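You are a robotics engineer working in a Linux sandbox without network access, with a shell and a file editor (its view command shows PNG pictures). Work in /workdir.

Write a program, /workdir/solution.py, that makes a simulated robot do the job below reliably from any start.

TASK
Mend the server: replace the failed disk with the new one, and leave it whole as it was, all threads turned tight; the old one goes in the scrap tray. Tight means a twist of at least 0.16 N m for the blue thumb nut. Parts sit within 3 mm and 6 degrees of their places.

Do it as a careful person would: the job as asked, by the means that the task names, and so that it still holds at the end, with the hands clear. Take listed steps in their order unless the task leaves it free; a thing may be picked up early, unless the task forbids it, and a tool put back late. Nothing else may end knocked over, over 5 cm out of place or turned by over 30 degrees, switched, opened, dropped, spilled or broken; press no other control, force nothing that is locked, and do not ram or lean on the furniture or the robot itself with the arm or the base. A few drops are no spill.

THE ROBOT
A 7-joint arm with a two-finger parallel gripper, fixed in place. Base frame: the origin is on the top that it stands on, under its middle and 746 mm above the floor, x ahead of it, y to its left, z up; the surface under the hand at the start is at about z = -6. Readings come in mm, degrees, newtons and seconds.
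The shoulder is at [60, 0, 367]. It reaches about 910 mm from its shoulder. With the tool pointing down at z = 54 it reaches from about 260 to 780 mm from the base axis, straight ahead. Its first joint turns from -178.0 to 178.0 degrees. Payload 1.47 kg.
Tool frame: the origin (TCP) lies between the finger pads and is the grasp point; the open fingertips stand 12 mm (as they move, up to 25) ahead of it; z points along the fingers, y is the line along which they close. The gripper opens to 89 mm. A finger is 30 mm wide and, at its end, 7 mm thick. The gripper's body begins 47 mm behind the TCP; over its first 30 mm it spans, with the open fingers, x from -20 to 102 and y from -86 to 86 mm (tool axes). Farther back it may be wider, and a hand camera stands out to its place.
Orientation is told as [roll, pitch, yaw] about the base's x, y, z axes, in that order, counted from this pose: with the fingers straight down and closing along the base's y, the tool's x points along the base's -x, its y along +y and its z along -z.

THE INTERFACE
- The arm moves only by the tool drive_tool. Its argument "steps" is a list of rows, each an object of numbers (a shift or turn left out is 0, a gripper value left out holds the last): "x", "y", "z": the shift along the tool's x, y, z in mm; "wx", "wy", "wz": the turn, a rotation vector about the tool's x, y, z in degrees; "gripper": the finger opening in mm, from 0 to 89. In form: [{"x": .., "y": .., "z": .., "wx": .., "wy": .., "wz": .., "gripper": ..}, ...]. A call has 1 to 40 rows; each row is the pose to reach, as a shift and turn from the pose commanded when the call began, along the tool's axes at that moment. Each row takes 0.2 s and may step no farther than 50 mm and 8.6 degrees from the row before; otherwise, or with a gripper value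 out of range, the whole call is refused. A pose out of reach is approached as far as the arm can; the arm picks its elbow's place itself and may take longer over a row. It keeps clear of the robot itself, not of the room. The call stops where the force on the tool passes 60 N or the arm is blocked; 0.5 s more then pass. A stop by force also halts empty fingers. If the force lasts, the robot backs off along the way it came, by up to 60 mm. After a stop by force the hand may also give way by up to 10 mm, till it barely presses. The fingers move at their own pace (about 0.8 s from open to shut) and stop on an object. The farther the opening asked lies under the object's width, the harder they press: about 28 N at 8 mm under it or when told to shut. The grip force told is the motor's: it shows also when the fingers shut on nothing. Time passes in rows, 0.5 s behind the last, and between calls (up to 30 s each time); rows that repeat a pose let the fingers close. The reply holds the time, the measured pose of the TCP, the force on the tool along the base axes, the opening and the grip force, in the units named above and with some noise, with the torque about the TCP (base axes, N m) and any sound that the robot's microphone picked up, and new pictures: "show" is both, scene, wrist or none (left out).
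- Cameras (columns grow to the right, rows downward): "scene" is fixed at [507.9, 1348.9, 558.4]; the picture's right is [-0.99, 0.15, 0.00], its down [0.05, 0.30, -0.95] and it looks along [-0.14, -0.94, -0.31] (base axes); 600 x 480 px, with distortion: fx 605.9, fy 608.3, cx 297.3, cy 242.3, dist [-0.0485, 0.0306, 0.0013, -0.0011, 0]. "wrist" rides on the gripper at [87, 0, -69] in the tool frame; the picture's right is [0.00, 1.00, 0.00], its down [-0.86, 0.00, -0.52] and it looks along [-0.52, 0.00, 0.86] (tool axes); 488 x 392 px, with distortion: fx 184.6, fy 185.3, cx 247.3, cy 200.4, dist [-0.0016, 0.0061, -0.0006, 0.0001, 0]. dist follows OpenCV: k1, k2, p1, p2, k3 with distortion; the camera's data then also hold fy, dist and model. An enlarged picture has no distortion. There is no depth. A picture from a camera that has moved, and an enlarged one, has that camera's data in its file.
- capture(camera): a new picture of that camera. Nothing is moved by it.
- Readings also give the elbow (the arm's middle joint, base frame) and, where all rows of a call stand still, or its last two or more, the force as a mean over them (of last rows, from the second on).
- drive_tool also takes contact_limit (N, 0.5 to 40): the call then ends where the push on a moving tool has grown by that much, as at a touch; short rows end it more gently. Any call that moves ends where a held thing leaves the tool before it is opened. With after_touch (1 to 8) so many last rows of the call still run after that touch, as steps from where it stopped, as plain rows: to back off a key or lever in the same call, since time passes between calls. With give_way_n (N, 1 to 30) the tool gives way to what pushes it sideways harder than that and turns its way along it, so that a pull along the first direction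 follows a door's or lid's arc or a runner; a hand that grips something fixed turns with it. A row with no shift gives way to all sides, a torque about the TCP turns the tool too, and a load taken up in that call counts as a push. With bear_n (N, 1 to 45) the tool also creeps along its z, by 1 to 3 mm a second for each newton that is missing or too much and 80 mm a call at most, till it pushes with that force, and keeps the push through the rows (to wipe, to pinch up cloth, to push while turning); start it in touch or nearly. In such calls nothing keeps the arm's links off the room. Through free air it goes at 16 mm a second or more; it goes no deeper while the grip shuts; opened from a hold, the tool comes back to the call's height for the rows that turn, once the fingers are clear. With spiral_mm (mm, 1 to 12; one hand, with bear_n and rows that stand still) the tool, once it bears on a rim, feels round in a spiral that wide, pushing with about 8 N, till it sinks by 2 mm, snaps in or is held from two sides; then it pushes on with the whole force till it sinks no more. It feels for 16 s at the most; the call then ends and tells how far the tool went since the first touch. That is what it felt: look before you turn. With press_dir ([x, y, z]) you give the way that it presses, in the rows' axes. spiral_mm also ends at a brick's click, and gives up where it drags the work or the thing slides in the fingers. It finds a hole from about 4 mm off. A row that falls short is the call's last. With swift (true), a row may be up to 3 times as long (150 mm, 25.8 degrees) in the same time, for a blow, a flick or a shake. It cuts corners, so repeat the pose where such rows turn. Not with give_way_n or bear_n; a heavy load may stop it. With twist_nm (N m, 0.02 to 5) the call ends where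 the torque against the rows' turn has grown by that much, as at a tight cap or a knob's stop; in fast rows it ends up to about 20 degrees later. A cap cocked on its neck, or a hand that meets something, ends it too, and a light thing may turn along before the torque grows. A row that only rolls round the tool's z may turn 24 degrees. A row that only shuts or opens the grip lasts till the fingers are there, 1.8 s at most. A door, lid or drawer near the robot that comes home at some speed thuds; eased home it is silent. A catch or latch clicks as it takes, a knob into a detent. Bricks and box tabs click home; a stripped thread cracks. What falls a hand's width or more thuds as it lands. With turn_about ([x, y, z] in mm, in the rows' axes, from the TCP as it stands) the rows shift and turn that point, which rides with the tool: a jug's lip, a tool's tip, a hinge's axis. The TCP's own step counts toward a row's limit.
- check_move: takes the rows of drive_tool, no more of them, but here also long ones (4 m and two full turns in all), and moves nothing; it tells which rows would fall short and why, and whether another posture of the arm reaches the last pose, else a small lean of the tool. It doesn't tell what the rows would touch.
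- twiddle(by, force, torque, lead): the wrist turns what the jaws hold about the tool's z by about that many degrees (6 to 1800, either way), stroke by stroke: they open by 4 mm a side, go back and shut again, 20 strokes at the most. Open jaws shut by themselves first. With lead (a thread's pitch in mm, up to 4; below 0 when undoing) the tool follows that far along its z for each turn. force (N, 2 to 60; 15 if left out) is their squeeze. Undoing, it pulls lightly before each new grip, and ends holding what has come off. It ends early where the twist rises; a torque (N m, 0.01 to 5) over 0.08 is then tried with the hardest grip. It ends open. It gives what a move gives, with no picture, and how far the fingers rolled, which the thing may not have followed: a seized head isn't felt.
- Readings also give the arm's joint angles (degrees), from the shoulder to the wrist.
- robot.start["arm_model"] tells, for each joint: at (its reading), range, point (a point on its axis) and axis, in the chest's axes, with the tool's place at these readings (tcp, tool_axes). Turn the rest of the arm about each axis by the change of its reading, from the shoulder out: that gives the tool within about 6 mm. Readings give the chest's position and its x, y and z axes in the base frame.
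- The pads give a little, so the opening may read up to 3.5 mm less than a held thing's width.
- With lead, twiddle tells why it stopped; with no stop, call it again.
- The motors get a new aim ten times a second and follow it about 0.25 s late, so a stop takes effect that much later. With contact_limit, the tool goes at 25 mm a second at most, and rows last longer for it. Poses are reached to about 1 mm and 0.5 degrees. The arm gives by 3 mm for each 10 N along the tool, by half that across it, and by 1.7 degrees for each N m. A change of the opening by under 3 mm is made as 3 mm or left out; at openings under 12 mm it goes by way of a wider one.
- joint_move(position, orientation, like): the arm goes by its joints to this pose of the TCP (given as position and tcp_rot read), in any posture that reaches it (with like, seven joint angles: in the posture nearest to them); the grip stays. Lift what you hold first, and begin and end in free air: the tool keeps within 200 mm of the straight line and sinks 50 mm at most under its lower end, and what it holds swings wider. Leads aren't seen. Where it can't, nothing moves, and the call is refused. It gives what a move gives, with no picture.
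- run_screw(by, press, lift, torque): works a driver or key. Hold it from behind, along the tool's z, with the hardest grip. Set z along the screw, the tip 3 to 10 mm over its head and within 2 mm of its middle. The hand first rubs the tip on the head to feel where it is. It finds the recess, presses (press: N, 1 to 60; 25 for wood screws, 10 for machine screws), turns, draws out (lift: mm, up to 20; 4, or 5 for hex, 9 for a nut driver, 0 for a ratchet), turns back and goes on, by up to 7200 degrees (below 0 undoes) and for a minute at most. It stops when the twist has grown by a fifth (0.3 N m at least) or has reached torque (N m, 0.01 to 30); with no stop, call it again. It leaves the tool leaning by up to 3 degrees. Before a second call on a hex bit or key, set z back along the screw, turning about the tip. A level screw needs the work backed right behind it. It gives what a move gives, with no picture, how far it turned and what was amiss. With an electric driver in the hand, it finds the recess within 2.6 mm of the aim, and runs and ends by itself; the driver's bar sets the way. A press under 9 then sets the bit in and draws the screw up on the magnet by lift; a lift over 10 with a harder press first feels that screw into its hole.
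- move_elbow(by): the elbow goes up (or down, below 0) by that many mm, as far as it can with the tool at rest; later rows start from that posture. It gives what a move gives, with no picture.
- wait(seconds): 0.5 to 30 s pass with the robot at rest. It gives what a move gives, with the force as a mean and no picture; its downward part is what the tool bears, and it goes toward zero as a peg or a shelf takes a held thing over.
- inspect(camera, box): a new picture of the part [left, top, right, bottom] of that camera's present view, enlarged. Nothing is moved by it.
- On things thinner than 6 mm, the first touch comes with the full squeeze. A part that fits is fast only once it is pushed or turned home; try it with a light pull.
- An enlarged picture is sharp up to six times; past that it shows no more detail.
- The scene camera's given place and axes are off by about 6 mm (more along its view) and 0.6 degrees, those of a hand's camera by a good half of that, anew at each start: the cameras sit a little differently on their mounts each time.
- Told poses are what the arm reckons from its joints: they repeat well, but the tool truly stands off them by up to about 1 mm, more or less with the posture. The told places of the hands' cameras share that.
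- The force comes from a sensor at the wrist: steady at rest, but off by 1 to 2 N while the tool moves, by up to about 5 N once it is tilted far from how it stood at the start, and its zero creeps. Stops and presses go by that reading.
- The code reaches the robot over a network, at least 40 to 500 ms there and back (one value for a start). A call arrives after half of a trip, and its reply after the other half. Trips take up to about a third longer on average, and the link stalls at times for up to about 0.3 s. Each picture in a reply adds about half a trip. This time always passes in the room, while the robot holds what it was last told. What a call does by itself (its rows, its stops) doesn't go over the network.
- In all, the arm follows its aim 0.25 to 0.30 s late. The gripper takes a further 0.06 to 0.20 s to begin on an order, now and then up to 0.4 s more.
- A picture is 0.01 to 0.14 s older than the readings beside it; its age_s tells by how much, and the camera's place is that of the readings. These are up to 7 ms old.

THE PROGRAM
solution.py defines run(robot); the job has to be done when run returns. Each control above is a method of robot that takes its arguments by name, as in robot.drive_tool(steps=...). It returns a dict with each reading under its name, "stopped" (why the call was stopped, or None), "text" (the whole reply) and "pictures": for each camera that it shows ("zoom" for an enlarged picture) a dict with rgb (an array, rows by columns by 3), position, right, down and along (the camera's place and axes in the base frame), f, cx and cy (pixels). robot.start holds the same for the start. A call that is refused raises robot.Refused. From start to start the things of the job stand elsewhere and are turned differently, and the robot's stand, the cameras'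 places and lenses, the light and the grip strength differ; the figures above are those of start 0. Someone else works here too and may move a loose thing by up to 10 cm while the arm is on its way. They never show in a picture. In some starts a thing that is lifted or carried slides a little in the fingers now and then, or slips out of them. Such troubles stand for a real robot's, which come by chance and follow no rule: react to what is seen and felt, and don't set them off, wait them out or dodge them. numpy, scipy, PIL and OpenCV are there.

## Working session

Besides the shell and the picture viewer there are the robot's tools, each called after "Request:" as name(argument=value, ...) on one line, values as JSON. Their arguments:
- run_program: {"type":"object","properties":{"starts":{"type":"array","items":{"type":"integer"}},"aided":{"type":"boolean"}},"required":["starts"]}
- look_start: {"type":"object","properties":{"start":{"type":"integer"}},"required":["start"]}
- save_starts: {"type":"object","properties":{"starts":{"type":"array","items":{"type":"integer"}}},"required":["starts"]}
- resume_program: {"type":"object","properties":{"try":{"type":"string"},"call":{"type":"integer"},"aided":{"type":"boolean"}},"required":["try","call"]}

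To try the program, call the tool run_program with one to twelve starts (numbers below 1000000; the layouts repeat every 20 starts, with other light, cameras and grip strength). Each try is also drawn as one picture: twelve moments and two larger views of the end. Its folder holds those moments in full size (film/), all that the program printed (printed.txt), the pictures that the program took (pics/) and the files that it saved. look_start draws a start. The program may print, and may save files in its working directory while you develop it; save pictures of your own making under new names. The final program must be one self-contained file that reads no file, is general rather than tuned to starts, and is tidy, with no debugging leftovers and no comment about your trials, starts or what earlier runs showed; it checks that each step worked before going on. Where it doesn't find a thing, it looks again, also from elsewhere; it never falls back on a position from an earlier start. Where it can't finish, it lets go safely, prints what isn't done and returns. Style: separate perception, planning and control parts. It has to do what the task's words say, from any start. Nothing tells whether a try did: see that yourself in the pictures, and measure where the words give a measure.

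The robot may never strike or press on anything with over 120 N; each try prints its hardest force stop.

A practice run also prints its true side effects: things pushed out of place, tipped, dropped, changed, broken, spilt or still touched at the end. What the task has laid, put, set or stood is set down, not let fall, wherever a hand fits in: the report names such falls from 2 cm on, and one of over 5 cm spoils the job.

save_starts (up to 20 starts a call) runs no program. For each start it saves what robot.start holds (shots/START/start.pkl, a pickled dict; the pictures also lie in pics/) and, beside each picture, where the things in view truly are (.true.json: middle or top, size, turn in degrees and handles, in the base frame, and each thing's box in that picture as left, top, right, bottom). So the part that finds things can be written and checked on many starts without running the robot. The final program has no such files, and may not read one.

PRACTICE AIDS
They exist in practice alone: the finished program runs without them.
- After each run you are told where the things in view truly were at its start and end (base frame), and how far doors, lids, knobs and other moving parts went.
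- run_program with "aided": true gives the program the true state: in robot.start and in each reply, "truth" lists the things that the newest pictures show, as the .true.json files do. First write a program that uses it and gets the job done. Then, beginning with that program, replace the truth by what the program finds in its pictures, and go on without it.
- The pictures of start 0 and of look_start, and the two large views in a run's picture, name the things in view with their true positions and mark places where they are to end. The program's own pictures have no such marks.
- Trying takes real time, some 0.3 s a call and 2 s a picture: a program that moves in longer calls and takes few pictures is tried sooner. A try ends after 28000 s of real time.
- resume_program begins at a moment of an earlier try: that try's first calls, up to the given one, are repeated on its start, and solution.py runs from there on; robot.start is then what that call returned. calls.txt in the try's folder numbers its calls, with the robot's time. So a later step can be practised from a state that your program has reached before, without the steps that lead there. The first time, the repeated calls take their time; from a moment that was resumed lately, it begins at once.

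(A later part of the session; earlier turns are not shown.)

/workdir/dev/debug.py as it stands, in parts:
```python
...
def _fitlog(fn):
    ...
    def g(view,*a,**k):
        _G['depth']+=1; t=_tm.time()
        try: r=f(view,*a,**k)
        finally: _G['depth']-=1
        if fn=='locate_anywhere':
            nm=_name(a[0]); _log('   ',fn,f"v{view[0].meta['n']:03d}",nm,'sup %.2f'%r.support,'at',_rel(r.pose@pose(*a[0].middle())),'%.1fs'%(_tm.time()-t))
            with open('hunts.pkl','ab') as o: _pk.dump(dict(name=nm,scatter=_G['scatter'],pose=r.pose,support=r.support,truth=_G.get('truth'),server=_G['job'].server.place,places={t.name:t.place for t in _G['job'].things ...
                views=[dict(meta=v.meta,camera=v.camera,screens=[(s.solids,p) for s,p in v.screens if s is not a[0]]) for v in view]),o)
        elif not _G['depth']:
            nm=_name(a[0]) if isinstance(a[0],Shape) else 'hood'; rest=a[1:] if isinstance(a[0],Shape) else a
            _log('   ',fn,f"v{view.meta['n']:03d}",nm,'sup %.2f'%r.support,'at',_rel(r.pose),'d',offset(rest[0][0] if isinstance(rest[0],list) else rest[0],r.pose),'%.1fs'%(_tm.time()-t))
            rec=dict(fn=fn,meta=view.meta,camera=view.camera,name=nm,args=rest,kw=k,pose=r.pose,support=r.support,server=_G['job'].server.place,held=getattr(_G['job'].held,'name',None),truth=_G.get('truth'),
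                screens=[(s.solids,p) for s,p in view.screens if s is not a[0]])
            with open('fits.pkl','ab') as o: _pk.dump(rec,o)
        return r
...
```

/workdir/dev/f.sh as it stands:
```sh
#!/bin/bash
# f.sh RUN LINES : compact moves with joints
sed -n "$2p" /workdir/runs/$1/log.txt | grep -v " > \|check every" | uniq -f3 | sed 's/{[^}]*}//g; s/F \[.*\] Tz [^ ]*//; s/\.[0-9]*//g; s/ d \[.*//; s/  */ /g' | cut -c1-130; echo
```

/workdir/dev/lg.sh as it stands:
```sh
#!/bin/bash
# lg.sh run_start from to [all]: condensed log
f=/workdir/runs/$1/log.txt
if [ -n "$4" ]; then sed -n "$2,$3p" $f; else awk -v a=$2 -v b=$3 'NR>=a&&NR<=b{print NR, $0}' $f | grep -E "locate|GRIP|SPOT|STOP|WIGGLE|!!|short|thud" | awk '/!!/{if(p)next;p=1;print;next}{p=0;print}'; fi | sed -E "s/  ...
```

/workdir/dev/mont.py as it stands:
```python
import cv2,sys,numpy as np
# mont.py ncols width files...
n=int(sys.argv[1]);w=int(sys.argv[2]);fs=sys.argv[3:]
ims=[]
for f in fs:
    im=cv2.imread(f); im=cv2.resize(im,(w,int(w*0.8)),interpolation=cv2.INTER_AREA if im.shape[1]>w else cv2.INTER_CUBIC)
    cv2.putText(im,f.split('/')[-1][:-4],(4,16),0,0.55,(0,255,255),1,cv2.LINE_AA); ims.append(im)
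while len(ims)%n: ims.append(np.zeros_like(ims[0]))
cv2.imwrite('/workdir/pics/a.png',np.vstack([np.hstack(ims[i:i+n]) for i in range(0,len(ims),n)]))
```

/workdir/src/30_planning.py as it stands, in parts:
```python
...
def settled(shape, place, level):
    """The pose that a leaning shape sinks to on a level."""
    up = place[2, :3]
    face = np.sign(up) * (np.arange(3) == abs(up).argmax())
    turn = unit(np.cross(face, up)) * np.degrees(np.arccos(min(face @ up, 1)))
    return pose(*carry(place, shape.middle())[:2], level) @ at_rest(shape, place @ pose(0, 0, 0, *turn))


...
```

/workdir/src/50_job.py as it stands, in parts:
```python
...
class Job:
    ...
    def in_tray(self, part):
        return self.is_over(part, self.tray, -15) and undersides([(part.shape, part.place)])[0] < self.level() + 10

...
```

Request:
run_program(starts=[0,1,2,3,4,5,6,7,8,9,10,12], aided=true)

```text
start 0: the program ran to its end; ended at 1817 s after 744 calls; force stops 0; side effects: none; picture: runs/042_start0/film.png
truly, at the start (base frame, mm): silver hood middle [389.0, 300.0, 124.0], turned -126.0 degrees; new disk middle [284.0, 191.0, 54.0], turned -126.0 degrees; blue thumb nut middle [423.0, 347.0, 157.0], turned 155.0 degrees; blue thumb nut middle [354.0, 253.0, 156.0], turned -91.0 degrees; scrap tray top [230.0, 100.0, 4.0], turned -126.0 degrees; server case middle [389.0, 300.0, 80.0], turned -126.0 degrees; small green work tray middle [397.0, 294.0, 11.0], turned -126.0 degrees
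truly, at the end (base frame, mm): twin fan deck middle [232.0, 416.0, 1.0], turned -126.0 degrees; silver hood middle [433.0, 488.0, 40.0], turned -126.0 degrees; good disk middle [410.0, 329.0, 68.0], turned -126.0 degrees; good disk middle [395.0, 310.0, 68.0], turned -126.0 degrees; new disk middle [97.0, 362.0, -3.0], turned -112.0 degrees; good disk middle [367.0, 271.0, 68.0], turned -126.0 degrees; blue thumb nut middle [546.0, 397.0, 7.0], turned 13.0 degrees; failed disk middle [237.0, 96.0, 7.0], turned 7.0 degrees; scrap tray middle [230.0, 100.0, 15.0], turned -126.0 degrees; server case middle [388.0, 300.0, 80.0], turned -126.0 degrees; small green work tray middle [397.0, 294.0, 11.0], turned -126.0 degrees
aim.
Trouble: FORCED new disk.
Trouble: stopped in row 2: the arm was blocked (arm near the robot's body).
Trouble: stopped in row 1: the arm was blocked (arm near the robot's body).
Trouble: stopped in row 1: the arm was blocked (arm near the robot's body).
Trouble: stopped in row 2: the arm was blocked (arm near the robot's body).
Trouble: stopped in row 1: the arm was blocked (arm near the robot's body).
Trouble: stopped in row 1: the arm was blocked (arm near the robot's body).
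Trouble: stopped in row 1: the arm was blocked (arm near the robot's body).
Trouble: stopped in row 1: the arm was blocked (arm near the robot's body).
Trouble: stopped in row 1: the arm was blocked (arm near the robot's body).
Trouble: stopped in row 1: the arm was blocked (arm near the robot's body).
Trouble: stopped in row 2: the arm was blocked (arm near the robot's body).
Trouble: stopped in row 1: the arm was blocked (arm near the robot's body).
Trouble: stopped in row 1: the arm was blocked (arm near the robot's body).
Trouble: stopped in row 1: the arm was blocked (arm near the robot's body).
Trouble: stopped in row 1: the arm was blocked (arm near the robot's body).
Trouble: stopped in row 1: the arm was blocked (arm near the robot's body).
Trouble: stopped in row 1: the arm was blocked (arm near the robot's body).
Trouble: stopped in row 1: the arm was blocked (arm near the robot's body).
Trouble: stopped in row 1: the arm was blocked (arm near the robot's body).
Trouble: stopped in row 2: the arm was blocked (arm near the robot's body).
Trouble: stopped in row 1: the arm was blocked (arm near the robot's body).
Trouble: stopped in row 1: the arm was blocked (arm near the robot's body).
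Trouble: stopped in row 1: the arm was blocked (arm near the robot's body).
Trouble: stopped in row 1: the arm was blocked (arm near the robot's body).
Trouble: stopped in row 1: the arm was blocked (arm near the robot's body).
Trouble: stopped in row 1: the arm was blocked (arm near the robot's body).
Trouble: stopped in row 1: the arm was blocked (arm near the robot's body).
Trouble: stopped in row 1: the arm was blocked (arm near the robot's body).
Trouble: stopped in row 1: the arm was blocked (arm near the robot's body).
Trouble: stopped in row 1: the arm was blocked (arm near the robot's body).
Trouble: stopped in row 1: the arm was blocked (arm near the robot's body).
Trouble: stopped in row 1: the arm was blocked (arm near the robot's body).
Not done: fit the new disk.
t 1816.6

start 1: the program ran to its end; ended at 1468 s after 723 calls; force stops 0; side effects: nas failed was dropped, not set down; nas disk was dropped, not set down; picture: runs/042_start1/film.png
truly, at the start (base frame, mm): silver hood middle [400.0, -339.0, 122.0], turned -77.0 degrees; new disk middle [415.0, -489.0, 52.0], turned -77.0 degrees; blue thumb nut middle [386.0, -282.0, 153.0], turned -77.0 degrees; blue thumb nut middle [413.0, -395.0, 153.0], turned -77.0 degrees; scrap tray top [449.0, -589.0, 2.0], turned -77.0 degrees; server leaflet middle [668.0, -217.0, 124.0], turned -81.0 degrees; server case middle [400.0, -339.0, 78.0], turned -77.0 degrees; small green work tray middle [409.0, -337.0, 9.0], turned -77.0 degrees
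truly, at the end (base frame, mm): yellow clamp bar middle [236.0, -546.0, -3.0], turned -76.0 degrees; twin fan deck middle [213.0, -387.0, -1.0], turned -76.0 degrees; silver hood middle [354.0, -126.0, 38.0], turned -77.0 degrees; good disk middle [392.0, -303.0, 66.0], turned -77.0 degrees; good disk middle [397.0, -327.0, 66.0], turned -77.0 degrees; new disk middle [524.0, -260.0, 4.0], turned 13.0 degrees; good disk middle [408.0, -374.0, 66.0], turned -77.0 degrees; blue thumb nut middle [455.0, -175.0, 5.0], turned -52.0 degrees; failed disk middle [450.0, -594.0, 5.0], turned 155.0 degrees; scrap tray top [451.0, -595.0, 2.0], turned -77.0 degrees; server leaflet middle [671.0, -216.0, 124.0], turned -81.0 degrees; server case middle [400.0, -338.0, 78.0], turned -77.0 degrees; small green work tray middle [410.0, -337.0, 9.0], turned -77.0 degrees; scrap tray middle [451.0, -595.0, 13.0], turned -77.0 degrees
Trouble: stopped in row 30: the held thing left the tool.
Trouble: FORCED failed disk.
Trouble: FORCED new disk.
Trouble: FORCED new disk.
Trouble: something is in the way of the new disk.
Trouble: FORCED new disk.
Trouble: there is no room to set the new disk down.
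Trouble: there is no room to set the new disk down.
Trouble: there is no room to set the new disk down.
Trouble: there is no room to set the new disk down.
Trouble: there is no room to set the new disk down.
Trouble: there is no room to set the new disk down.
Trouble: there is no room to set the new disk down.
Trouble: there is no room to set the new disk down.
Trouble: there is no room to set the new disk down.
Trouble: there is no room to set the new disk down.
Trouble: there is no room to set the new disk down.
Trouble: stopped in row 14: the held thing left the tool.
Not done: fit the new disk.
t 1468.4

start 2: the program ran to its end; ended at 2203 s after 938 calls; force stops 0; side effects: nas failed was dropped, not set down; picture: runs/042_start2/film.png
truly, at the start (base frame, mm): silver hood middle [501.0, -157.0, 130.0], turned -179.0 degrees; new disk middle [351.0, -139.0, 59.0], turned -179.0 degrees; blue thumb nut middle [559.0, -157.0, 162.0], turned 2.0 degrees; blue thumb nut middle [443.0, -158.0, 162.0], turned -99.0 degrees; scrap tray top [246.0, -150.0, 9.0], turned -179.0 degrees; server leaflet middle [565.0, -434.0, 132.0], turned -176.0 degrees; server case middle [501.0, -157.0, 85.0], turned -179.0 degrees; scrap tray middle [246.0, -150.0, 20.0], turned -179.0 degrees; small green work tray middle [501.0, -167.0, 16.0], turned -179.0 degrees
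truly, at the end (base frame, mm): 
Trouble: stopped in row 14: the held thing left the tool.
Trouble: FORCED failed disk.
Trouble: the failed disk does not stay in its place.
Trouble: the failed disk does not stay in its place.
Trouble: the failed disk does not stay in its place.
Trouble: the failed disk does not stay in its place.
Trouble: the failed disk does not stay in its place.
Trouble: the failed disk does not stay in its place.
Trouble: the failed disk does not stay in its place.
Trouble: the failed disk does not stay in its place.
Trouble: the failed disk does not stay in its place.
Trouble: the failed disk does not stay in its place.
Trouble: the failed disk does not stay in its place.
Not done: scrap the failed disk; fit the new disk.
t 2203.1

start 3: the program ran to its end; ended at 910 s after 396 calls; force stops 0; side effects: nas failed was dropped, not set down; picture: runs/042_start3/film.png
truly, at the start (base frame, mm): silver hood middle [488.0, -177.0, 127.0], turned 175.0 degrees; new disk middle [341.0, -144.0, 57.0], turned 175.0 degrees; blue thumb nut middle [546.0, -183.0, 159.0], turned 175.0 degrees; blue thumb nut middle [430.0, -172.0, 159.0], turned 175.0 degrees; scrap tray top [235.0, -144.0, 7.0], turned 175.0 degrees; server case middle [488.0, -177.0, 83.0], turned 175.0 degrees
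truly, at the end (base frame, mm): yellow clamp bar middle [338.0, -274.0, 8.0], turned 175.0 degrees; twin fan deck middle [507.0, 15.0, 4.0], turned 175.0 degrees; silver hood middle [658.0, -280.0, 43.0], turned 175.0 degrees; good disk middle [524.0, -180.0, 71.0], turned 175.0 degrees; good disk middle [500.0, -178.0, 71.0], turned 175.0 degrees; new disk middle [340.0, -144.0, 57.0], turned 175.0 degrees; good disk middle [452.0, -174.0, 71.0], turned 175.0 degrees; blue thumb nut middle [655.0, -134.0, 10.0], turned -130.0 degrees; blue thumb nut middle [657.0, -200.0, 10.0], turned -95.0 degrees; failed disk middle [201.0, -398.0, 1.0], turned 38.0 degrees; scrap tray top [235.0, -144.0, 7.0], turned 175.0 degrees; scrap tray middle [235.0, -144.0, 18.0], turned 175.0 degrees; server case middle [488.0, -177.0, 83.0], turned 175.0 degrees; server leaflet middle [493.0, -486.0, 130.0], turned 178.0 degrees; small green work tray middle [487.0, -187.0, 14.0], turned 175.0 degrees
Trouble: FORCED failed disk.
Trouble: there is no way to grip the failed disk.
Trouble: there is no way to grip the failed disk.
Trouble: there is no way to grip the failed disk.
Trouble: there is no way to grip the failed disk.
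Trouble: there is no way to grip the failed disk.
Trouble: there is no way to grip the failed disk.
Trouble: there is no way to grip the failed disk.
Trouble: there is no way to grip the failed disk.
Trouble: there is no way to grip the failed disk.
Trouble: there is no way to grip the failed disk.
Trouble: there is no way to grip the failed disk.
Not done: scrap the failed disk; fit the new disk.
t 909.8

start 4: the program ran to its end; ended at 3482 s after 1061 calls; force stops 0; side effects: nas disk was dropped, not set down; nas failed was dropped, not set down; picture: runs/042_start4/film.png
truly, at the start (base frame, mm): silver hood middle [401.0, -303.0, 128.0], turned -59.0 degrees; new disk middle [462.0, -442.0, 57.0], turned -59.0 degrees; blue thumb nut middle [371.0, -254.0, 159.0], turned -59.0 degrees; blue thumb nut middle [431.0, -353.0, 159.0], turned -59.0 degrees; scrap tray top [525.0, -526.0, 7.0], turned -59.0 degrees; server case middle [401.0, -303.0, 83.0], turned -59.0 degrees; small green work tray middle [410.0, -298.0, 14.0], turned -59.0 degrees
truly, at the end (base frame, mm): yellow clamp bar middle [578.0, -380.0, 8.0], turned -59.0 degrees; twin fan deck middle [237.0, -402.0, 4.0], turned -59.0 degrees; silver hood middle [305.0, -115.0, 43.0], turned -59.0 degrees; good disk middle [382.0, -274.0, 71.0], turned -59.0 degrees; good disk middle [394.0, -294.0, 71.0], turned -59.0 degrees; new disk middle [457.0, -460.0, 38.0], turned -15.0 degrees; good disk middle [419.0, -335.0, 71.0], turned -59.0 degrees; failed disk middle [521.0, -531.0, 11.0], turned -159.0 degrees; scrap tray top [526.0, -528.0, 7.0], turned -59.0 degrees
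Trouble: FORCED failed disk.
Trouble: FORCED new disk.
Trouble: FORCED new disk.
Trouble: the new disk is not to be seen.
Trouble: the new disk is not to be seen.
Trouble: the new disk is not to be seen.
Trouble: the new disk is not to be seen.
Trouble: the new disk is not to be seen.
Trouble: the new disk is not to be seen.
Trouble: the new disk is not to be seen.
Trouble: the new disk is not to be seen.
Trouble: the new disk is not to be seen.
Trouble: the new disk is not to be seen.
Trouble: the new disk is not to be seen.
Not done: fit the new disk.
t 3481.8

start 5: the program ran to its end; ended at 4162 s after 1227 calls; force stops 0; side effects: nas failed was dropped, not set down; nas disk was dropped, not set down; picture: runs/042_start5/film.png
truly, at the start (base frame, mm): silver hood middle [538.0, -179.0, 125.0], turned -171.0 degrees; new disk middle [387.0, -182.0, 54.0], turned -171.0 degrees; blue thumb nut middle [595.0, -170.0, 157.0], turned -110.0 degrees; blue thumb nut middle [481.0, -188.0, 157.0], turned 46.0 degrees; scrap tray top [285.0, -208.0, 4.0], turned -171.0 degrees; server case middle [538.0, -179.0, 80.0], turned -171.0 degrees; scrap tray middle [285.0, -208.0, 15.0], turned -171.0 degrees
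truly, at the end (base frame, mm): yellow clamp bar middle [415.0, -310.0, 5.0], turned -171.0 degrees; twin fan deck middle [676.0, 37.0, 1.0], turned -171.0 degrees; silver hood middle [685.0, 136.0, 34.0], turned -171.0 degrees; good disk middle [573.0, -173.0, 68.0], turned -171.0 degrees; good disk middle [549.0, -177.0, 68.0], turned -171.0 degrees; new disk middle [429.0, -170.0, 64.0], turned -171.0 degrees; good disk middle [502.0, -184.0, 68.0], turned -171.0 degrees; blue thumb nut middle [698.0, -96.0, 7.0], turned 33.0 degrees; blue thumb nut middle [707.0, -160.0, 7.0], turned -114.0 degrees; failed disk middle [286.0, -213.0, 8.0], turned 108.0 degrees; scrap tray top [285.0, -208.0, 4.0], turned -171.0 degrees; scrap tray middle [285.0, -208.0, 15.0], turned -171.0 degrees
Trouble: FORCED failed disk.
Trouble: stopped in row 8: the held thing left the tool.
Trouble: FORCED new disk.
Trouble: the new disk does not stay in its place.
Trouble: FORCED new disk.
Trouble: the new disk is not to be seen.
Trouble: FORCED new disk.
Trouble: the new disk is not to be seen.
Trouble: the new disk is not to be seen.
Trouble: the new disk is not to be seen.
Trouble: the new disk is not to be seen.
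Trouble: the new disk is not to be seen.
Trouble: the new disk is not to be seen.
Trouble: the new disk is not to be seen.
Trouble: the new disk is not to be seen.
Trouble: the new disk is not to be seen.
Trouble: the new disk is not to be seen.
Trouble: the new disk is not to be seen.
Not done: fit the new disk.
t 4161.5

start 6: the program ran to its end; ended at 3285 s after 1304 calls; force stops 0; side effects: nas failed was dropped, not set down; nas disk was dropped, not set down; picture: runs/042_start6/film.png
truly, at the start (base frame, mm): silver hood middle [492.0, -103.0, 126.0], turned -177.0 degrees; new disk middle [341.0, -90.0, 55.0], turned -177.0 degrees; blue thumb nut middle [550.0, -100.0, 158.0], turned 107.0 degrees; blue thumb nut middle [434.0, -106.0, 158.0], turned 89.0 degrees
truly, at the end (base frame, mm): yellow clamp bar middle [356.0, -222.0, 6.0], turned -177.0 degrees; twin fan deck middle [480.0, 89.0, 2.0], turned -177.0 degrees; silver hood middle [674.0, -180.0, 41.0], turned -177.0 degrees; good disk middle [528.0, -101.0, 69.0], turned -177.0 degrees; good disk middle [504.0, -102.0, 69.0], turned -177.0 degrees; new disk middle [480.0, -104.0, 69.0], turned -177.0 degrees; good disk middle [456.0, -105.0, 69.0], turned -177.0 degrees; blue thumb nut middle [658.0, -36.0, 8.0], turned 143.0 degrees; blue thumb nut middle [661.0, -101.0, 8.0], turned 162.0 degrees; failed disk middle [230.0, -108.0, 9.0], turned -102.0 degrees; scrap tray top [229.0, -103.0, 5.0], turned -174.0 degrees; server case middle [492.0, -103.0, 81.0], turned -177.0 degrees; small green work tray middle [492.0, -113.0, 12.0], turned -177.0 degrees; server leaflet middle [517.0, -383.0, 128.0], turned -179.0 degrees; scrap tray middle [229.0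, -103.0, 16.0], turned -174.0 degrees
Trouble: stopped in row 12: the held thing left the tool.
Trouble: FORCED failed disk.
Trouble: FORCED new disk.
Trouble: the new disk does not stay in its place.
Trouble: stopped in row 7: the held thing left the tool.
Trouble: stopped in row 1: the held thing left the tool.
Trouble: the new disk cannot be made out.
Trouble: the new disk cannot be made out.
Trouble: the new disk cannot be made out.
Trouble: the new disk cannot be made out.
Trouble: the new disk cannot be made out.
Trouble: FORCED new disk.
Trouble: FORCED new disk.
Trouble: stopped in row 8: the held thing left the tool.
Trouble: stopped in row 6: the held thing left the tool.
Trouble: it found no way there; nothing moved.
Trouble: stopped in row 11: the held thing left the tool.
The server is mended.
t 3285.3

start 7: the program ran to its end; ended at 1597 s after 656 calls; force stops 0; side effects: nas disk was dropped, not set down; nas failed was dropped, not set down; picture: runs/042_start7/film.png
truly, at the start (base frame, mm): silver hood middle [304.0, -399.0, 126.0], turned -82.0 degrees; new disk middle [306.0, -551.0, 56.0], turned -82.0 degrees; blue thumb nut middle [296.0, -342.0, 158.0], turned -39.0 degrees; blue thumb nut middle [312.0, -457.0, 159.0], turned -106.0 degrees; scrap tray top [331.0, -653.0, 6.0], turned -82.0 degrees; server case middle [304.0, -399.0, 82.0], turned -82.0 degrees
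truly, at the end (base frame, mm): yellow clamp bar middle [194.0, -268.0, 7.0], turned -82.0 degrees; twin fan deck middle [353.0, -139.0, 9.0], turned -82.0 degrees; silver hood middle [113.0, -426.0, 36.0], turned -82.0 degrees; good disk middle [298.0, -364.0, 70.0], turned -82.0 degrees; good disk middle [302.0, -388.0, 70.0], turned -82.0 degrees; new disk middle [305.0, -411.0, 70.0], turned -82.0 degrees; good disk middle [309.0, -435.0, 70.0], turned -82.0 degrees; blue thumb nut middle [376.0, -240.0, 9.0], turned 70.0 degrees; blue thumb nut middle [276.0, -175.0, 9.0], turned 139.0 degrees; failed disk middle [323.0, -656.0, 9.0], turned 6.0 degrees; scrap tray top [331.0, -656.0, 6.0], turned -81.0 degrees; server case middle [303.0, -399.0, 82.0], turned -82.0 degrees; small green work tray middle [314.0, -398.0, 13.0], turned -82.0 degrees; scrap tray middle [331.0, -656.0, 17.0], turned -81.0 degrees; server leaflet middle [628.0, -433.0, 128.0], turned -79.0 degrees
Trouble: FORCED failed disk.
Trouble: FORCED new disk.
Trouble: something is in the way of the new disk.
Trouble: stopped in row 6: the arm was blocked (forearm on something outside).
Trouble: stopped in row 7: the arm was blocked (forearm on something outside).
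Trouble: FORCED new disk.
Trouble: FORCED new disk.
The server is mended.
t 1596.8

start 8: the program ran to its end; ended at 850 s after 427 calls; force stops 0; side effects: nas disk on the floor; nas failed was dropped, not set down; nas disk was dropped, not set down; picture: runs/042_start8/film.png
truly, at the start (base frame, mm): silver hood middle [436.0, -275.0, 127.0], turned -59.0 degrees; new disk middle [495.0, -414.0, 56.0], turned -59.0 degrees; blue thumb nut middle [406.0, -225.0, 158.0], turned -59.0 degrees; blue thumb nut middle [465.0, -325.0, 158.0], turned -59.0 degrees; scrap tray top [557.0, -499.0, 6.0], turned -59.0 degrees; server case middle [436.0, -275.0, 82.0], turned -59.0 degrees; small green work tray middle [444.0, -270.0, 13.0], turned -59.0 degrees; scrap tray middle [557.0, -499.0, 17.0], turned -59.0 degrees; server leaflet middle [654.0, -43.0, 129.0], turned -61.0 degrees
truly, at the end (base frame, mm): yellow clamp bar middle [285.0, -196.0, 7.0], turned -59.0 degrees; twin fan deck middle [384.0, -17.0, 9.0], turned -59.0 degrees; silver hood middle [288.0, -385.0, 36.0], turned -59.0 degrees; good disk middle [418.0, -244.0, 70.0], turned -59.0 degrees; good disk middle [430.0, -265.0, 70.0], turned -59.0 degrees; new disk middle [-346.0, -447.0, -740.0], turned -81.0 degrees; good disk middle [454.0, -306.0, 70.0], turned -59.0 degrees; blue thumb nut middle [444.0, -101.0, 9.0], turned 75.0 degrees; blue thumb nut middle [331.0, -84.0, 9.0], turned 178.0 degrees; failed disk middle [557.0, -503.0, 10.0], turned 42.0 degrees; scrap tray top [559.0, -502.0, 6.0], turned -58.0 degrees
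Trouble: FORCED failed disk.
Trouble: FORCED new disk.
Trouble: something is in the way of the new disk.
Trouble: stopped in row 8: the arm was blocked (hand on something outside).
Trouble: the arm fell short of its aim.
Trouble: the arm fell short of its aim.
Trouble: it found no way there; nothing moved.
Trouble: the arm fell short of its aim.
Trouble: the arm fell short of its aim.
Trouble: it found no way there; nothing moved.
Trouble: the arm fell short of its aim.
Trouble: the arm fell short of its aim.
Trouble: it found no way there; nothing moved.
Trouble: the arm fell short of its aim.
Trouble: it found no way there; nothing moved.
Trouble: the arm fell short of its aim.
Trouble: the arm fell short of its aim.
Trouble: it found no way there; nothing moved.
Trouble: the arm fell short of its aim.
Trouble: the arm fell short of its aim.
Trouble: it found no way there; nothing moved.
Trouble: the arm fell short of its aim.
Trouble: the arm fell short of its aim.
Trouble: it found no way there; nothing moved.
Trouble: the arm fell short of its aim.
Trouble: it found no way there; nothing moved.
Trouble: the arm fell short of its aim.
Trouble: the arm fell short of its aim.
Trouble: it found no way there; nothing moved.
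Trouble: the arm fell short of its aim.
Trouble: the arm fell short of its aim.
Trouble: it found no way there; nothing moved.
Trouble: the arm fell short of its aim.
Not done: fit the new disk.
t 849.5

start 9: the program ran to its end; ended at 800 s after 366 calls; force stops 0; side effects: nas failed was dropped, not set down; picture: runs/042_start9/film.png
truly, at the start (base frame, mm): silver hood middle [395.0, -269.0, 130.0], turned 180.0 degrees; new disk middle [246.0, -247.0, 59.0], turned 180.0 degrees; blue thumb nut middle [453.0, -269.0, 161.0], turned 180.0 degrees; blue thumb nut middle [337.0, -268.0, 161.0], turned -90.0 degrees
truly, at the end (base frame, mm): yellow clamp bar middle [253.0, -378.0, 10.0], turned 180.0 degrees; twin fan deck middle [396.0, -75.0, 6.0], turned 180.0 degrees; silver hood middle [573.0, -356.0, 46.0], turned 179.0 degrees; good disk middle [431.0, -269.0, 73.0], turned 179.0 degrees; good disk middle [407.0, -269.0, 73.0], turned 179.0 degrees; new disk middle [246.0, -247.0, 59.0], turned 180.0 degrees; good disk middle [359.0, -268.0, 73.0], turned 179.0 degrees; blue thumb nut middle [565.0, -212.0, 12.0], turned -130.0 degrees; blue thumb nut middle [565.0, -277.0, 12.0], turned 50.0 degrees; failed disk middle [283.0, -228.0, 24.0], turned -180.0 degrees; scrap tray top [140.0, -256.0, 9.0], turned 180.0 degrees; server case middle [395.0, -269.0, 85.0], turned 179.0 degrees; small green work tray middle [395.0, -279.0, 16.0], turned 180.0 degrees; scrap tray middle [140.0, -256.0, 20.0], turned 180.0 degrees; server leaflet middle [372.0, -577.0, 132.0], turned 179.0 degrees
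Trouble: FORCED failed disk.
Trouble: there is no way to grip the failed disk.
Trouble: there is no way to grip the failed disk.
Trouble: there is no way to grip the failed disk.
Trouble: there is no way to grip the failed disk.
Trouble: there is no way to grip the failed disk.
Trouble: there is no way to grip the failed disk.
Trouble: there is no way to grip the failed disk.
Trouble: there is no way to grip the failed disk.
Trouble: there is no way to grip the failed disk.
Trouble: there is no way to grip the failed disk.
Trouble: there is no way to grip the failed disk.
Not done: scrap the failed disk; fit the new disk.
t 799.9

start 10: the program ran to its end; ended at 2990 s after 1077 calls; force stops 0; side effects: none; picture: runs/042_start10/film.png
truly, at the start (base frame, mm): silver hood middle [497.0, -176.0, 124.0], turned -173.0 degrees; new disk middle [346.0, -174.0, 53.0], turned -173.0 degrees; blue thumb nut middle [555.0, -169.0, 155.0], turned -173.0 degrees; blue thumb nut middle [440.0, -183.0, 156.0], turned 119.0 degrees; scrap tray top [243.0, -197.0, 3.0], turned -173.0 degrees; server case middle [497.0, -176.0, 79.0], turned -173.0 degrees; small green work tray middle [499.0, -186.0, 10.0], turned -173.0 degrees; scrap tray middle [243.0, -197.0, 14.0], turned -173.0 degrees
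truly, at the end (base frame, mm): yellow clamp bar middle [379.0, -309.0, 4.0], turned -162.0 degrees; twin fan deck middle [472.0, 16.0, 0.0], turned -173.0 degrees; silver hood middle [664.0, -80.0, 40.0], turned -173.0 degrees; good disk middle [533.0, -172.0, 67.0], turned -173.0 degrees; good disk middle [509.0, -175.0, 67.0], turned -173.0 degrees; new disk middle [358.0, -87.0, 53.0], turned 98.0 degrees; good disk middle [461.0, -181.0, 67.0], turned -173.0 degrees; blue thumb nut middle [673.0, -224.0, 6.0], turned -2.0 degrees; blue thumb nut middle [666.0, -160.0, 6.0], turned 158.0 degrees; failed disk middle [244.0, -204.0, 7.0], turned -66.0 degrees; scrap tray top [243.0, -197.0, 3.0], turned -173.0 degrees; scrap tray middle [243.0, -197.0, 14.0], turned -173.0 degrees; server leaflet middle [439.0, -465.0, 126.0], turned -169.0 degrees; server case middle [497.0, -176.0, 79.0], turned -173.0 degrees; small green work tray middle [498.0, -186.0, 10.0], turned -173.0 degrees
Trouble: FORCED failed disk.
Trouble: it found no way there; nothing moved.
Trouble: FORCED new disk.
Trouble: the new disk cannot be made out.
Trouble: the new disk cannot be made out.
Trouble: the new disk cannot be made out.
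Trouble: the new disk cannot be made out.
Trouble: the new disk cannot be made out.
Trouble: the new disk cannot be made out.
Trouble: the new disk cannot be made out.
Trouble: the new disk cannot be made out.
Trouble: the new disk cannot be made out.
Trouble: the new disk cannot be made out.
Trouble: the new disk cannot be made out.
Not done: fit the new disk.
t 2989.5

start 12: the program ran to its end; ended at 3006 s after 1225 calls; force stops 0; side effects: none; picture: runs/042_start12/film.png
truly, at the start (base frame, mm): silver hood middle [513.0, -74.0, 124.0], turned -172.0 degrees; new disk middle [361.0, -75.0, 54.0], turned -172.0 degrees; blue thumb nut middle [570.0, -65.0, 155.0], turned -50.0 degrees; blue thumb nut middle [455.0, -82.0, 156.0], turned 96.0 degrees; scrap tray top [259.0, -100.0, 4.0], turned -172.0 degrees
truly, at the end (base frame, mm): yellow clamp bar middle [328.0, 87.0, -1.0], turned -172.0 degrees; twin fan deck middle [486.0, 117.0, 1.0], turned -172.0 degrees; silver hood middle [680.0, 24.0, 40.0], turned -172.0 degrees; good disk middle [548.0, -69.0, 68.0], turned -172.0 degrees; good disk middle [525.0, -72.0, 68.0], turned -172.0 degrees; new disk middle [374.0, 13.0, 54.0], turned 98.0 degrees; good disk middle [477.0, -79.0, 68.0], turned -172.0 degrees; blue thumb nut middle [333.0, -212.0, 7.0], turned -108.0 degrees; failed disk middle [260.0, -105.0, 7.0], turned 118.0 degrees; scrap tray top [259.0, -100.0, 4.0], turned -172.0 degrees; scrap tray middle [259.0, -100.0, 15.0], turned -172.0 degrees; server case middle [513.0, -74.0, 80.0], turned -172.0 degrees; small green work tray middle [514.0, -84.0, 11.0], turned -172.0 degrees; server leaflet middle [559.0, -362.0, 126.0], turned -168.0 degrees
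Trouble: FORCED failed disk.
Trouble: it found no way there; nothing moved.
Trouble: FORCED new disk.
Trouble: stopped in row 7: the held thing left the tool.
Trouble: stopped in row 17: the held thing left the tool.
Trouble: the new disk cannot be made out.
Trouble: the new disk cannot be made out.
Trouble: the new disk cannot be made out.
Trouble: the new disk cannot be made out.
Trouble: the new disk cannot be made out.
Trouble: the new disk cannot be made out.
Trouble: the new disk cannot be made out.
Trouble: the new disk cannot be made out.
Trouble: the new disk cannot be made out.
Not done: fit the new disk.
t 3005.5
```

```bash
cd /workdir
n=$(grep -n "in the way of the new" runs/042_start8/log.txt | head -1 | cut -d: -f1); dev/f.sh 042_start8 $((n-26)),$((n+22)); n=$(grep -n "in the way of the new" runs/042_start7/log.txt | head -1 | cut -d: -f1); dev/f.sh 042_start7 $((n-12)),$((n+30))
```

```text
 718 send 6 -> [170 97 212 89 179] g 21 j -50 46 25 71 -19 66 -54 
 721 send 13 -> [171 87 212 0 179] g 80 j -41 44 9 73 -7 64 28 
 721 locate_among v089 new disk sup 0 at [170 34 32 67 89]
 721 GRIP new disk w7 OTHER at [ 0 -36 65] z [ 0 1 -0] x [0 0 1] [170 34 32 67 89]
 725 send 13 -> [173 98 212 88 179] g 21 j -50 48 25 70 -20 67 -53 
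 729 send 19 -> [172 98 118 88 179] g 21 j -49 55 22 73 -22 56 -52 
 729 locate_among v090 new disk sup 0 at [169 33 27 -0 89]
 732 send 6 -> [170 97 89 89 179] g 21 j -49 57 22 73 -23 54 -52 
 732 locate_among v091 new disk sup 0 at [169 32 26 11 89]
 735 send 9 -> [170 96 63 89 179] g 21 j -49 60 21 74 -23 50 -52 
 737 send 1 -> [170 96 63 89 179] g 7 j -49 60 21 74 -23 50 -52 
 738 send 4 -> [170 97 74 89 179] g 7 j -49 58 21 74 -23 51 -52 
 740 send 8 -> [171 96 112 89 179] g 7 j -49 54 22 74 -22 55 -53 
 740 locate_held v092 new disk sup 0 at [168 32 74 -34 89 ]
 740 SPOT new disk [-128 134 36 -118 90]
 745 send 7 -> [170 96 261 89 179] g 7 j -50 44 26 67 -19 72 -55 
 749 send 13 -> [-63 132 259 1 179] g 7 j -38 7 20 120 -3 53 42 
 755 send 29 -> [-62 132 116 1 179] g 7 j -37 24 18 125 -13 32 49 
 755 locate_held v093 new disk sup 0 at [-128 133 80 142 89]
 759 send 22 -> [-62 134 89 1 134] g 7 j -94 57 58 140 5 -4 -1 STOP 8: touch 
 759 !! park Trouble('something is in the way of the new disk')
 762 send 4 -> [-62 134 98 1 134] g 7 j -95 56 60 141 5 -3 0 
 763 send 2 -> [-62 134 108 1 134] g 7 j -96 54 61 142 6 -2 1 
 763 locate_held v094 new disk sup 0 at [-127 159 84 179 89]
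 763 SPOT new disk [ -70 -328 29 -118 90]
 770 send 15 -> [-59 132 504 1 134] g 7 j -143 35 125 120 8 51 35 
 775 send 19 -> [ -2 -329 502 -0 0] g 7 j -154 98 77 124 76 97 -32 
 776 send 1 -> [ -2 -329 498 -0 0] g 7 j -154 98 77 123 76 97 -32 
 785 send 40 -> [ -4 -328 299 -0 0] g 7 j -139 103 52 100 67 124 -33 
 787 send 40 -> [ -5 -329 277 -0 0] g 7 j -135 103 49 95 68 129 -34 STOP 8: the arm was blocked (hand on something outside) 
 787 !! park Trouble('stopped in row 8: the arm was blocked (hand on something outside)')

 827 send 8 -> [161 105 113 70 178 ] g 7 j -84 60 42 75 -41 59 -24 
 827 locate_held v092 new disk sup 0 at [139 45 75 -10 87]
 827 SPOT new disk [-128 134 36 -103 90]
 833 send 7 -> [161 105 261 70 177] g 7 j -84 50 48 68 -34 75 -28 
 836 send 11 -> [-63 133 261 0 179] g 7 j -90 12 52 118 -11 55 48 
 837 send 1 -> [-63 133 258 0 179 ] g 7 j -90 12 52 118 -11 55 49 
 844 send 29 -> [-63 133 115 0 179] g 7 j -79 30 38 123 -30 37 61 
 844 locate_held v093 new disk sup 0 at [-129 133 81 69 90]
 850 send 22 -> [-65 139 90 0 132] g 7 j -48 28 -5 131 98 42 -60 STOP 8: touch 
 850 !! park Trouble('something is in the way of the new disk')
 853 send 4 -> [-64 138 100 0 132] g 7 j -48 27 -5 131 97 43 -59 
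 855 send 2 -> [-64 138 110 0 132] g 7 j -47 25 -5 132 96 42 -57 
 855 locate_held v094 new disk sup 0 at [-129 163 86 0 90]
 855 SPOT new disk [ -69 -328 29 -103 90]
 862 send 15 -> [-62 136 505 0 132] g 7 j -47 -16 -9 118 45 63 9 
 866 send 19 -> [ -2 -331 503 -0 0] g 7 j -120 38 15 128 148 163 -6 
 868 send 4 -> [ -1 -331 573 -0 0] g 7 j -127 27 24 131 155 154 0 
 870 send 1 -> [ -2 -328 575 -0 0] g 7 j -159 44 57 128 120 138 -23 
 872 send 4 -> [ -3 -329 504 -0 0] g 7 j -151 52 45 123 109 144 -30 
 873 send 2 -> [ -3 -329 500 -0 0] g 7 j -151 53 45 123 108 144 -30 
 882 send 40 -> [ -3 -330 299 -0 0] g 7 j -136 83 28 97 90 153 -39 
 884 send 40 -> [ -4 -330 277 -0 0] g 7 j -136 86 27 93 90 153 -39 STOP 6: the arm was blocked (forearm on something outside) 
 884 !! park Trouble('stopped in row 6: the arm was blocked (forearm on something outside)')
 887 send 10 -> [ -3 -330 505 -0 0] g 7 j -151 51 45 123 110 144 -29 
 892 send 22 -> [ 8 -18 505 -0 170] g 7 j -121 -4 52 91 13 90 14 
 894 send 2 -> [ 1 -0 506 -0 179] g 7 j -116 1 58 86 -1 93 24 
```

```bash
cd /workdir; n=$(grep -n "near the robot" runs/042_start0/log.txt | head -1 | cut -d: -f1); dev/f.sh 042_start0 $((n-32)),$((n+6)); n=$(grep -n "no room" runs/042_start1/log.txt | head -1 | cut -d: -f1); dev/lg.sh 042_start1 $((n-40)) $((n+1)); n=$(grep -n "FORCED" runs/042_start2/log.txt | head -1 | cut -d: -f1); dev/lg.sh 042_start2 $((n)) $((n+75))
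```

```text
 880 send 7 -> [-102 2 213 -0 179] g 79 j 30 -14 9 152 4 41 -17 
 880 locate_among v099 failed disk sup 0 at [-134 -41 104 51 98]
 880 GRIP failed disk w70 OTHER at [19 -0 14] z [-0 0 0] x [0 0 0] [-134 -41 104 51 98]
 883 send 2 -> [-103 2 223 -0 179] g 79 j 30 -15 9 152 4 43 -18 
 886 send 11 -> [-113 -42 222 52 163] g 79 j 32 -4 -6 138 10 59 -85 
 889 send 11 -> [-114 -42 168 52 163] g 79 j 32 3 -5 141 13 50 -88 
 889 locate_among v100 failed disk sup 0 at [-133 -41 104 52 98]
 891 send 5 -> [-117 -37 144 52 163] g 79 j 32 6 -4 143 14 45 -89 
 892 send 1 -> [-116 -36 144 52 164] g 79 j 32 6 -4 143 14 45 -88 
 893 send 1 -> [-117 -36 144 52 164 ] g 79 j 32 6 -4 143 13 45 -88 
 893 locate_among v101 failed disk sup 0 at [-133 -41 105 52 98]
 897 send 9 -> [-120 -30 120 52 163] g 79 j 32 9 -3 144 15 41 -89 
 898 send 1 -> [-120 -30 120 52 164] g 70 j 32 9 -3 145 15 40 -89 
 899 send 4 -> [-120 -30 130 51 164] g 70 j 32 7 -4 145 14 42 -88 
 901 send 2 -> [-120 -30 141 52 164] g 70 j 32 5 -4 144 14 44 -87 
 901 locate_held v102 failed disk sup 0 at [-133 -40 125 51 98]
 901 SPOT failed disk [-173 273 -1 0 90]
 904 send 5 -> [-120 -29 232 52 164] g 70 j 32 -8 -4 140 10 60 -83 
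 908 send 13 -> [-158 273 232 0 165] g 70 j 50 -36 47 162 28 36 17 
 909 send 4 -> [-158 273 215 0 165] g 70 j 48 -32 50 163 28 31 18 
 916 send 31 -> [-159 273 61 0 165] g 70 j -54 -21 150 164 1 -12 44 
 916 locate_held v103 failed disk sup 0 at [-173 272 43 0 90]
 919 send 9 -> [-159 273 21 0 165] g 70 j -67 -31 165 160 9 -20 38 
 921 send 11 -> [-159 273 16 0 165] g 70 j -67 -32 165 160 8 -21 38 STOP 6: touch 
 923 send 1 -> [-159 273 16 0 165] g 79 j -67 -32 165 160 8 -21 38 
 924 send 6 -> [-160 273 17 0 165] g 79 j -67 -32 165 160 8 -21 39 STOP 2: the arm was blocked (arm near the robot's body) 
 924 !! let_go Trouble("stopped in row 2: the arm was blocked (arm near the robot's body)")
 925 send 20 -> [-159 273 109 0 165] g 79 j -12 -12 113 165 22 0 26 

906 1303 anywhere v159 new disk sup 0.31 at [29 9 36 102 90] 46.1s
911 1325 anywhere v162 new disk sup 0.79 at [-73 193 30 90 132] 66.2s
916 1353 anywhere v165 new disk sup 0.73 at [-70 192 35 89 134] 33.4s
923 1370 among v168 new disk sup 0.84 at [-71 232 70 89 132] 0.5s
925 1370 GRIP new disk w70 OTHER at [-19 0 64] z [0.97 0 0.26] x [0.26 0 -0.97] [-71 232 70 89 132]
929 1382 among v169 new disk sup 0.91 at [-71 229 71 89 134] 0.6s
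933 1385 among v170 new disk sup 0.88 at [-71 229 71 89 134] 1.0s
941 1393 held v171 new disk sup 0.85 at [-71 228 118 89 134] 9.2s
943 1393 SPOT new disk Trouble(there is no room to set the new disk down)
944 1393 !! park Trouble(there is no room to set the new disk down)
349 508 !! scrap Trouble(FORCED failed disk)
357 516 among v062 failed disk sup 0.61 at [-17 -1 14 -0 0 ] 3.4s
362 526 anywhere v063 failed disk sup 0.56 at [-26 44 54 -90 177] 78.0s
367 551 anywhere v066 failed disk sup 0.43 at [-24 38 30 -90 174] 46.5s
372 572 anywhere v069 failed disk sup 0.52 at [-195 25 28 94 90] 88.4s
377 601 anywhere v072 failed disk sup 0.22 at [-184 2 47 179 158] 67.5s
382 624 anywhere v075 failed disk sup 0.34 at [183 125 12 -89 174] 83.3s
387 654 anywhere v078 failed disk sup 0.41 at [102 89 45 -179 171] 82.7s
392 686 anywhere v081 failed disk sup 0.70 at [-520 -106 48 95 179] 81.7s
397 713 anywhere v084 failed disk sup 0.64 at [-519 -106 48 95 179] 29.4s
402 727 among v087 failed disk sup 0.76 at [-524 -106 95 -83 179] 2.0s
404 727 GRIP failed disk w70 OTHER at [21 -0 38] z [-0.71 0 0.71] x [0.71 0 0.71] [-524 -106 95 -83 179]
408 739 among v088 failed disk sup 0.55 at [-518 -106 95 -82 179] 2.6s
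413 747 among v089 failed disk sup 0.84 at [-533 -107 92 -83 178] 1.9s
415 747 GRIP failed disk w70 OTHER at [21 -0 38] z [-0.71 0 0.71] x [0.71 0 0.71] [-533 -107 92 -83 178]
419 761 among v090 failed disk sup 0.37 at [-529 -108 92 -80 178] 1.0s
424 769 among v091 failed disk sup 0.85 at [-533 -106 91 -83 178] 0.9s
```

```bash
cd /workdir; cat dev/hshow.py; for s in 4 5 10; do echo == $s; grep -E "anywhere|FORCED" runs/042_start$s/log.txt | grep -v "!! [a-z_]*[^kp] " | sed -E 's/ +/ /g; s/locate_anywhere//; s/([0-9])\.[0-9]?( |\])/\1\2/g' | head -26 | cut -c1-80 | paste - - ; done
```

```text
__name__='x'
exec(open('/workdir/dev/hunts.py').read())
ims=[]
for d in hunts('0'):
    if d['id'] in sys.argv[1:]:
        ims+=[label(draw(rview(v),[(SH[d['name']](),d['pose'])],k=1),d['id']+' %.2f'%d['support']) for v in d['views']]
sheet(ims,3)
== 4
 432 !! scrap Trouble('FORCED failed disk')	 442  v051 failed disk sup 0.66 at [186 58 25 -86 90] 80.9s
 471  v054 failed disk sup 0.82 at [186 57 28 92 86] 61.6s	 646 !! fit_new_disk Trouble('FORCED new disk')
 659  v077 new disk sup 0.85 at [238 1 25 179 102] 78.8s	 685  v080 new disk sup 0.88 at [239 1 25 179 103 ] 43.6s
 847 !! fit_new_disk Trouble('FORCED new disk')	 860  v100 new disk sup 0.41 at [ -9 7 17 -107 86 ] 58.4s
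 881  v103 new disk sup 0.61 at [161 -31 34 93 90] 61.6s	 907  v106 new disk sup 0.58 at [ 162 -31 35 -156 89] 32.6s
 924  v109 new disk sup 0.55 at [ 200 25 18 -139 82] 68.9s	 951  v112 new disk sup 0.36 at [ 213 14 6 -106 93 ] 32.8s
 971  v115 new disk sup 0.46 at [119 110 -18 88 165] 71.0s	 1000  v118 new disk sup 0.25 at [129 138 3 91 167] 46.7s
 1020  v121 new disk sup 0.62 at [ 2 56 12 67 74] 55.7s	 1051  v124 new disk sup 0.46 at [ 4 54 0 177 90] 43.7s
 1071  v127 new disk sup 0.00 at [100 17 242 44 0] 75.8s	 1106  v130 new disk sup 0.39 at [ -8 7 17 -115 85] 47.5s
 1129  v133 new disk sup 0.62 at [161 -30 34 117 90] 86.9s	 1161  v136 new disk sup 0.58 at [ 162 -31 35 -140 89] 32.7s
 1180  v139 new disk sup 0.45 at [ 201 12 -8 -125 85] 50.3s	 1207  v142 new disk sup 0.47 at [147 125 -25 70 105 ] 56.1s
 1233  v145 new disk sup 0.37 at [144 128 -35 -95 100] 35.5s	 1254  v148 new disk sup 0.00 at [100 17 242 44 0] 59.0s
 1284  v151 new disk sup 0.00 at [100 17 242 44 0] 43.2s	 1323  v155 new disk sup 0.32 at [-10 7 21 78 83] 29.5s
== 5
 460 !! scrap Trouble('FORCED failed disk')	 474  v051 failed disk sup 0.44 at [-10 2 84 178 148] 71.0s
 498  v054 failed disk sup 0.67 at [-125 100 37 157 87 ] 105.8s	 532  v057 failed disk sup 0.82 at [-123 100 36 179 87] 60.4s
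 721  v077 failed disk sup 0.80 at [-94 106 6 -67 88] 88.5s	 751  v080 failed disk sup 0.88 at [-93 105 5 -67 87] 39.8s
 988 !! fit_new_disk Trouble('FORCED new disk')	 1006  v111 new disk sup 0.70 at [ -98 -47 34 -104 89] 54.3s
 1037  v114 new disk sup 0.72 at [ -98 -47 35 -138 89] 23.7s	 1292 !! fit_new_disk Trouble('FORCED new disk')
 1306  v144 new disk sup 0.27 at [-74 -11 44 -15 94] 64.2s	 1331  v147 new disk sup 0.71 at [-125 -8 53 153 0] 63.6s
 1362  v150 new disk sup 0.62 at [-125 -8 53 153 0] 20.8s	 1383  v153 new disk sup 0.45 at [75 5 53 34 93] 82.2s
 1418  v156 new disk sup 0.34 at [-188 83 38 -2 162] 63.3s	 1448  v159 new disk sup 0.50 at [-254 -61 25 -82 78] 65.3s
 1477  v162 new disk sup 0.41 at [-246 -48 -14 -171 92] 36.2s	 1499  v165 new disk sup 0.49 at [-243 -65 48 -89 175] 60.9s
 1531  v168 new disk sup 0.40 at [-245 -56 9 -146 93] 35.0s	 1563  v171 new disk sup 0.35 at [-37 -24 94 169 77 ] 34.7s
 1588  v174 new disk sup 0.71 at [-125 -8 53 153 0] 51.2s	 1621  v177 new disk sup 0.63 at [-125 -9 53 153 0] 22.6s
 1672 !! fit_new_disk Trouble('FORCED new disk')	 1684  v186 new disk sup 0.49 at [-64 30 43 10 7] 39.6s
 1716  v189 new disk sup 0.48 at [ -61 29 44 -170 9] 26.8s	 1739  v192 new disk sup 0.38 at [ 75 -15 34 155 102 ] 39.6s
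== 10
 428 !! scrap Trouble('FORCED failed disk')	 438  v051 failed disk sup 0.75 at [-215 -111 10 2 84] 86.8s
 466  v054 failed disk sup 0.78 at [-215 -111 10 3 83] 58.0s	 660 !! fit_new_disk Trouble('FORCED new disk')
 672  v078 new disk sup 0.80 at [-81 -55 35 131 90] 72.0s	 692  v081 new disk sup 0.70 at [ -81 -56 35 -106 89] 41.1s
 796  v092 new disk sup 0.57 at [-246 -21 4 -7 98] 71.9s	 822  v095 new disk sup 0.45 at [-246 -21 9 1 101 ] 34.1s
 842  v098 new disk sup 0.47 at [-134 153 26 -8 90] 53.5s	 867  v101 new disk sup 0.81 at [-132 153 28 -117 90] 42.7s
 942  v110 new disk sup 0.70 at [ 122 211 -5 -115 89] 63.9s	 971  v113 new disk sup 0.95 at [ 119 212 -4 -115 89] 42.5s
 1057  v123 new disk sup 0.74 at [-126 106 53 90 0] 61.2s	 1086  v126 new disk sup 0.75 at [-125 107 53 90 0] 52.7s
 1109  v130 new disk sup 0.73 at [-126 106 54 90 0] 67.2s	 1137  v133 new disk sup 0.75 at [-125 107 54 90 0] 32.7s
 1161  v137 new disk sup 0.75 at [-126 107 54 90 0] 79.3s	 1193  v140 new disk sup 0.76 at [-126 106 53 90 0] 32.9s
 1219  v144 new disk sup 0.73 at [-126 106 54 90 0] 66.4s	 1246  v147 new disk sup 0.76 at [-125 106 53 90 0] 37.4s
 1268  v151 new disk sup 0.77 at [-126 106 54 90 0] 62.9s	 1299  v154 new disk sup 0.75 at [-125 107 54 90 0] 32.1s
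 1325  v158 new disk sup 0.76 at [-126 106 53 90 0] 39.5s	 1356  v161 new disk sup 0.76 at [-125 107 53 90 0] 19.3s
 1383  v166 new disk sup 0.76 at [-126 106 53 90 0] 46.5s	 1415  v169 new disk sup 0.74 at [-125 106 53 90 0] 16.8s
```

```bash
cd /workdir; cat dev/hunts.py | head -30; R=runs/042_start; python3 dev/mont.py 4 450 ${R}2/v066.png ${R}2/v069.png ${R}2/v070.png ${R}2/v084.png ${R}4/v106.png ${R}4/v107.png ${R}4/v108.png ${R}10/v129.png ${R}5/v189.png ${R}5/v190.png ${R}5/v191.png ${R}5/v150.png
```

```text
exec(open('/workdir/dev/lib.py').read())
TN={'hood':'silver hood','fan deck':'twin fan deck','clamp bar':'yellow clamp bar','failed disk':'failed disk','new disk':'new disk','first thumb nut':'blue thumb nut','second thumb nut':'blue thumb nut'}
def hunts(pat):
    out=[]
    for f in sorted(glob.glob(f'/workdir/runs/{pat}*/hunts.pkl'),key=lambda f:(f.split('/')[3][:3],int(f.split('start')[1].split('/')[0]))):
        with open(f,'rb') as o:
            while True:
                try: d=pickle.load(o)
                except EOFError: break
                d['run']=f.rsplit('/',1)[0]; d['id']=d['run'].split('/')[-1][1:3]+'.'+d['run'].split('start')[1]+'.'+str(d['views'][0]['meta']['n'])
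                for v in d['views']: v['run']=d['run']
                d['t']=min((t for t in d['truth'] or [] if t.get('name')==TN.get(d['name']) and 'centre' in t),key=lambda t:np.linalg.norm(t['centre']-d['pose'][:3,3]),default=None)
                out.append(d)
    return out
def err(d,place):
    t=d['t']
    if not t: return '?'
    e=carry(place,SH[d['name']]().middle())-t['centre']; dt=lean(place)-t['tilt']
    return 'ok' if np.linalg.norm(e)<5 and abs(dt)<5 else f"BAD{e.round()}{dt:.0f}"
if __name__=='__main__':
    for d in hunts(sys.argv[1]):
        t=d['t']; print(d['id'],d['name'][:6],'r',d['scatter'][0][2],'%.2f'%d['support'],err(d,d['pose']),t and (carry(inverse(d['server']),t['centre']).round().astype(int).tolist(),t['tilt']))
```

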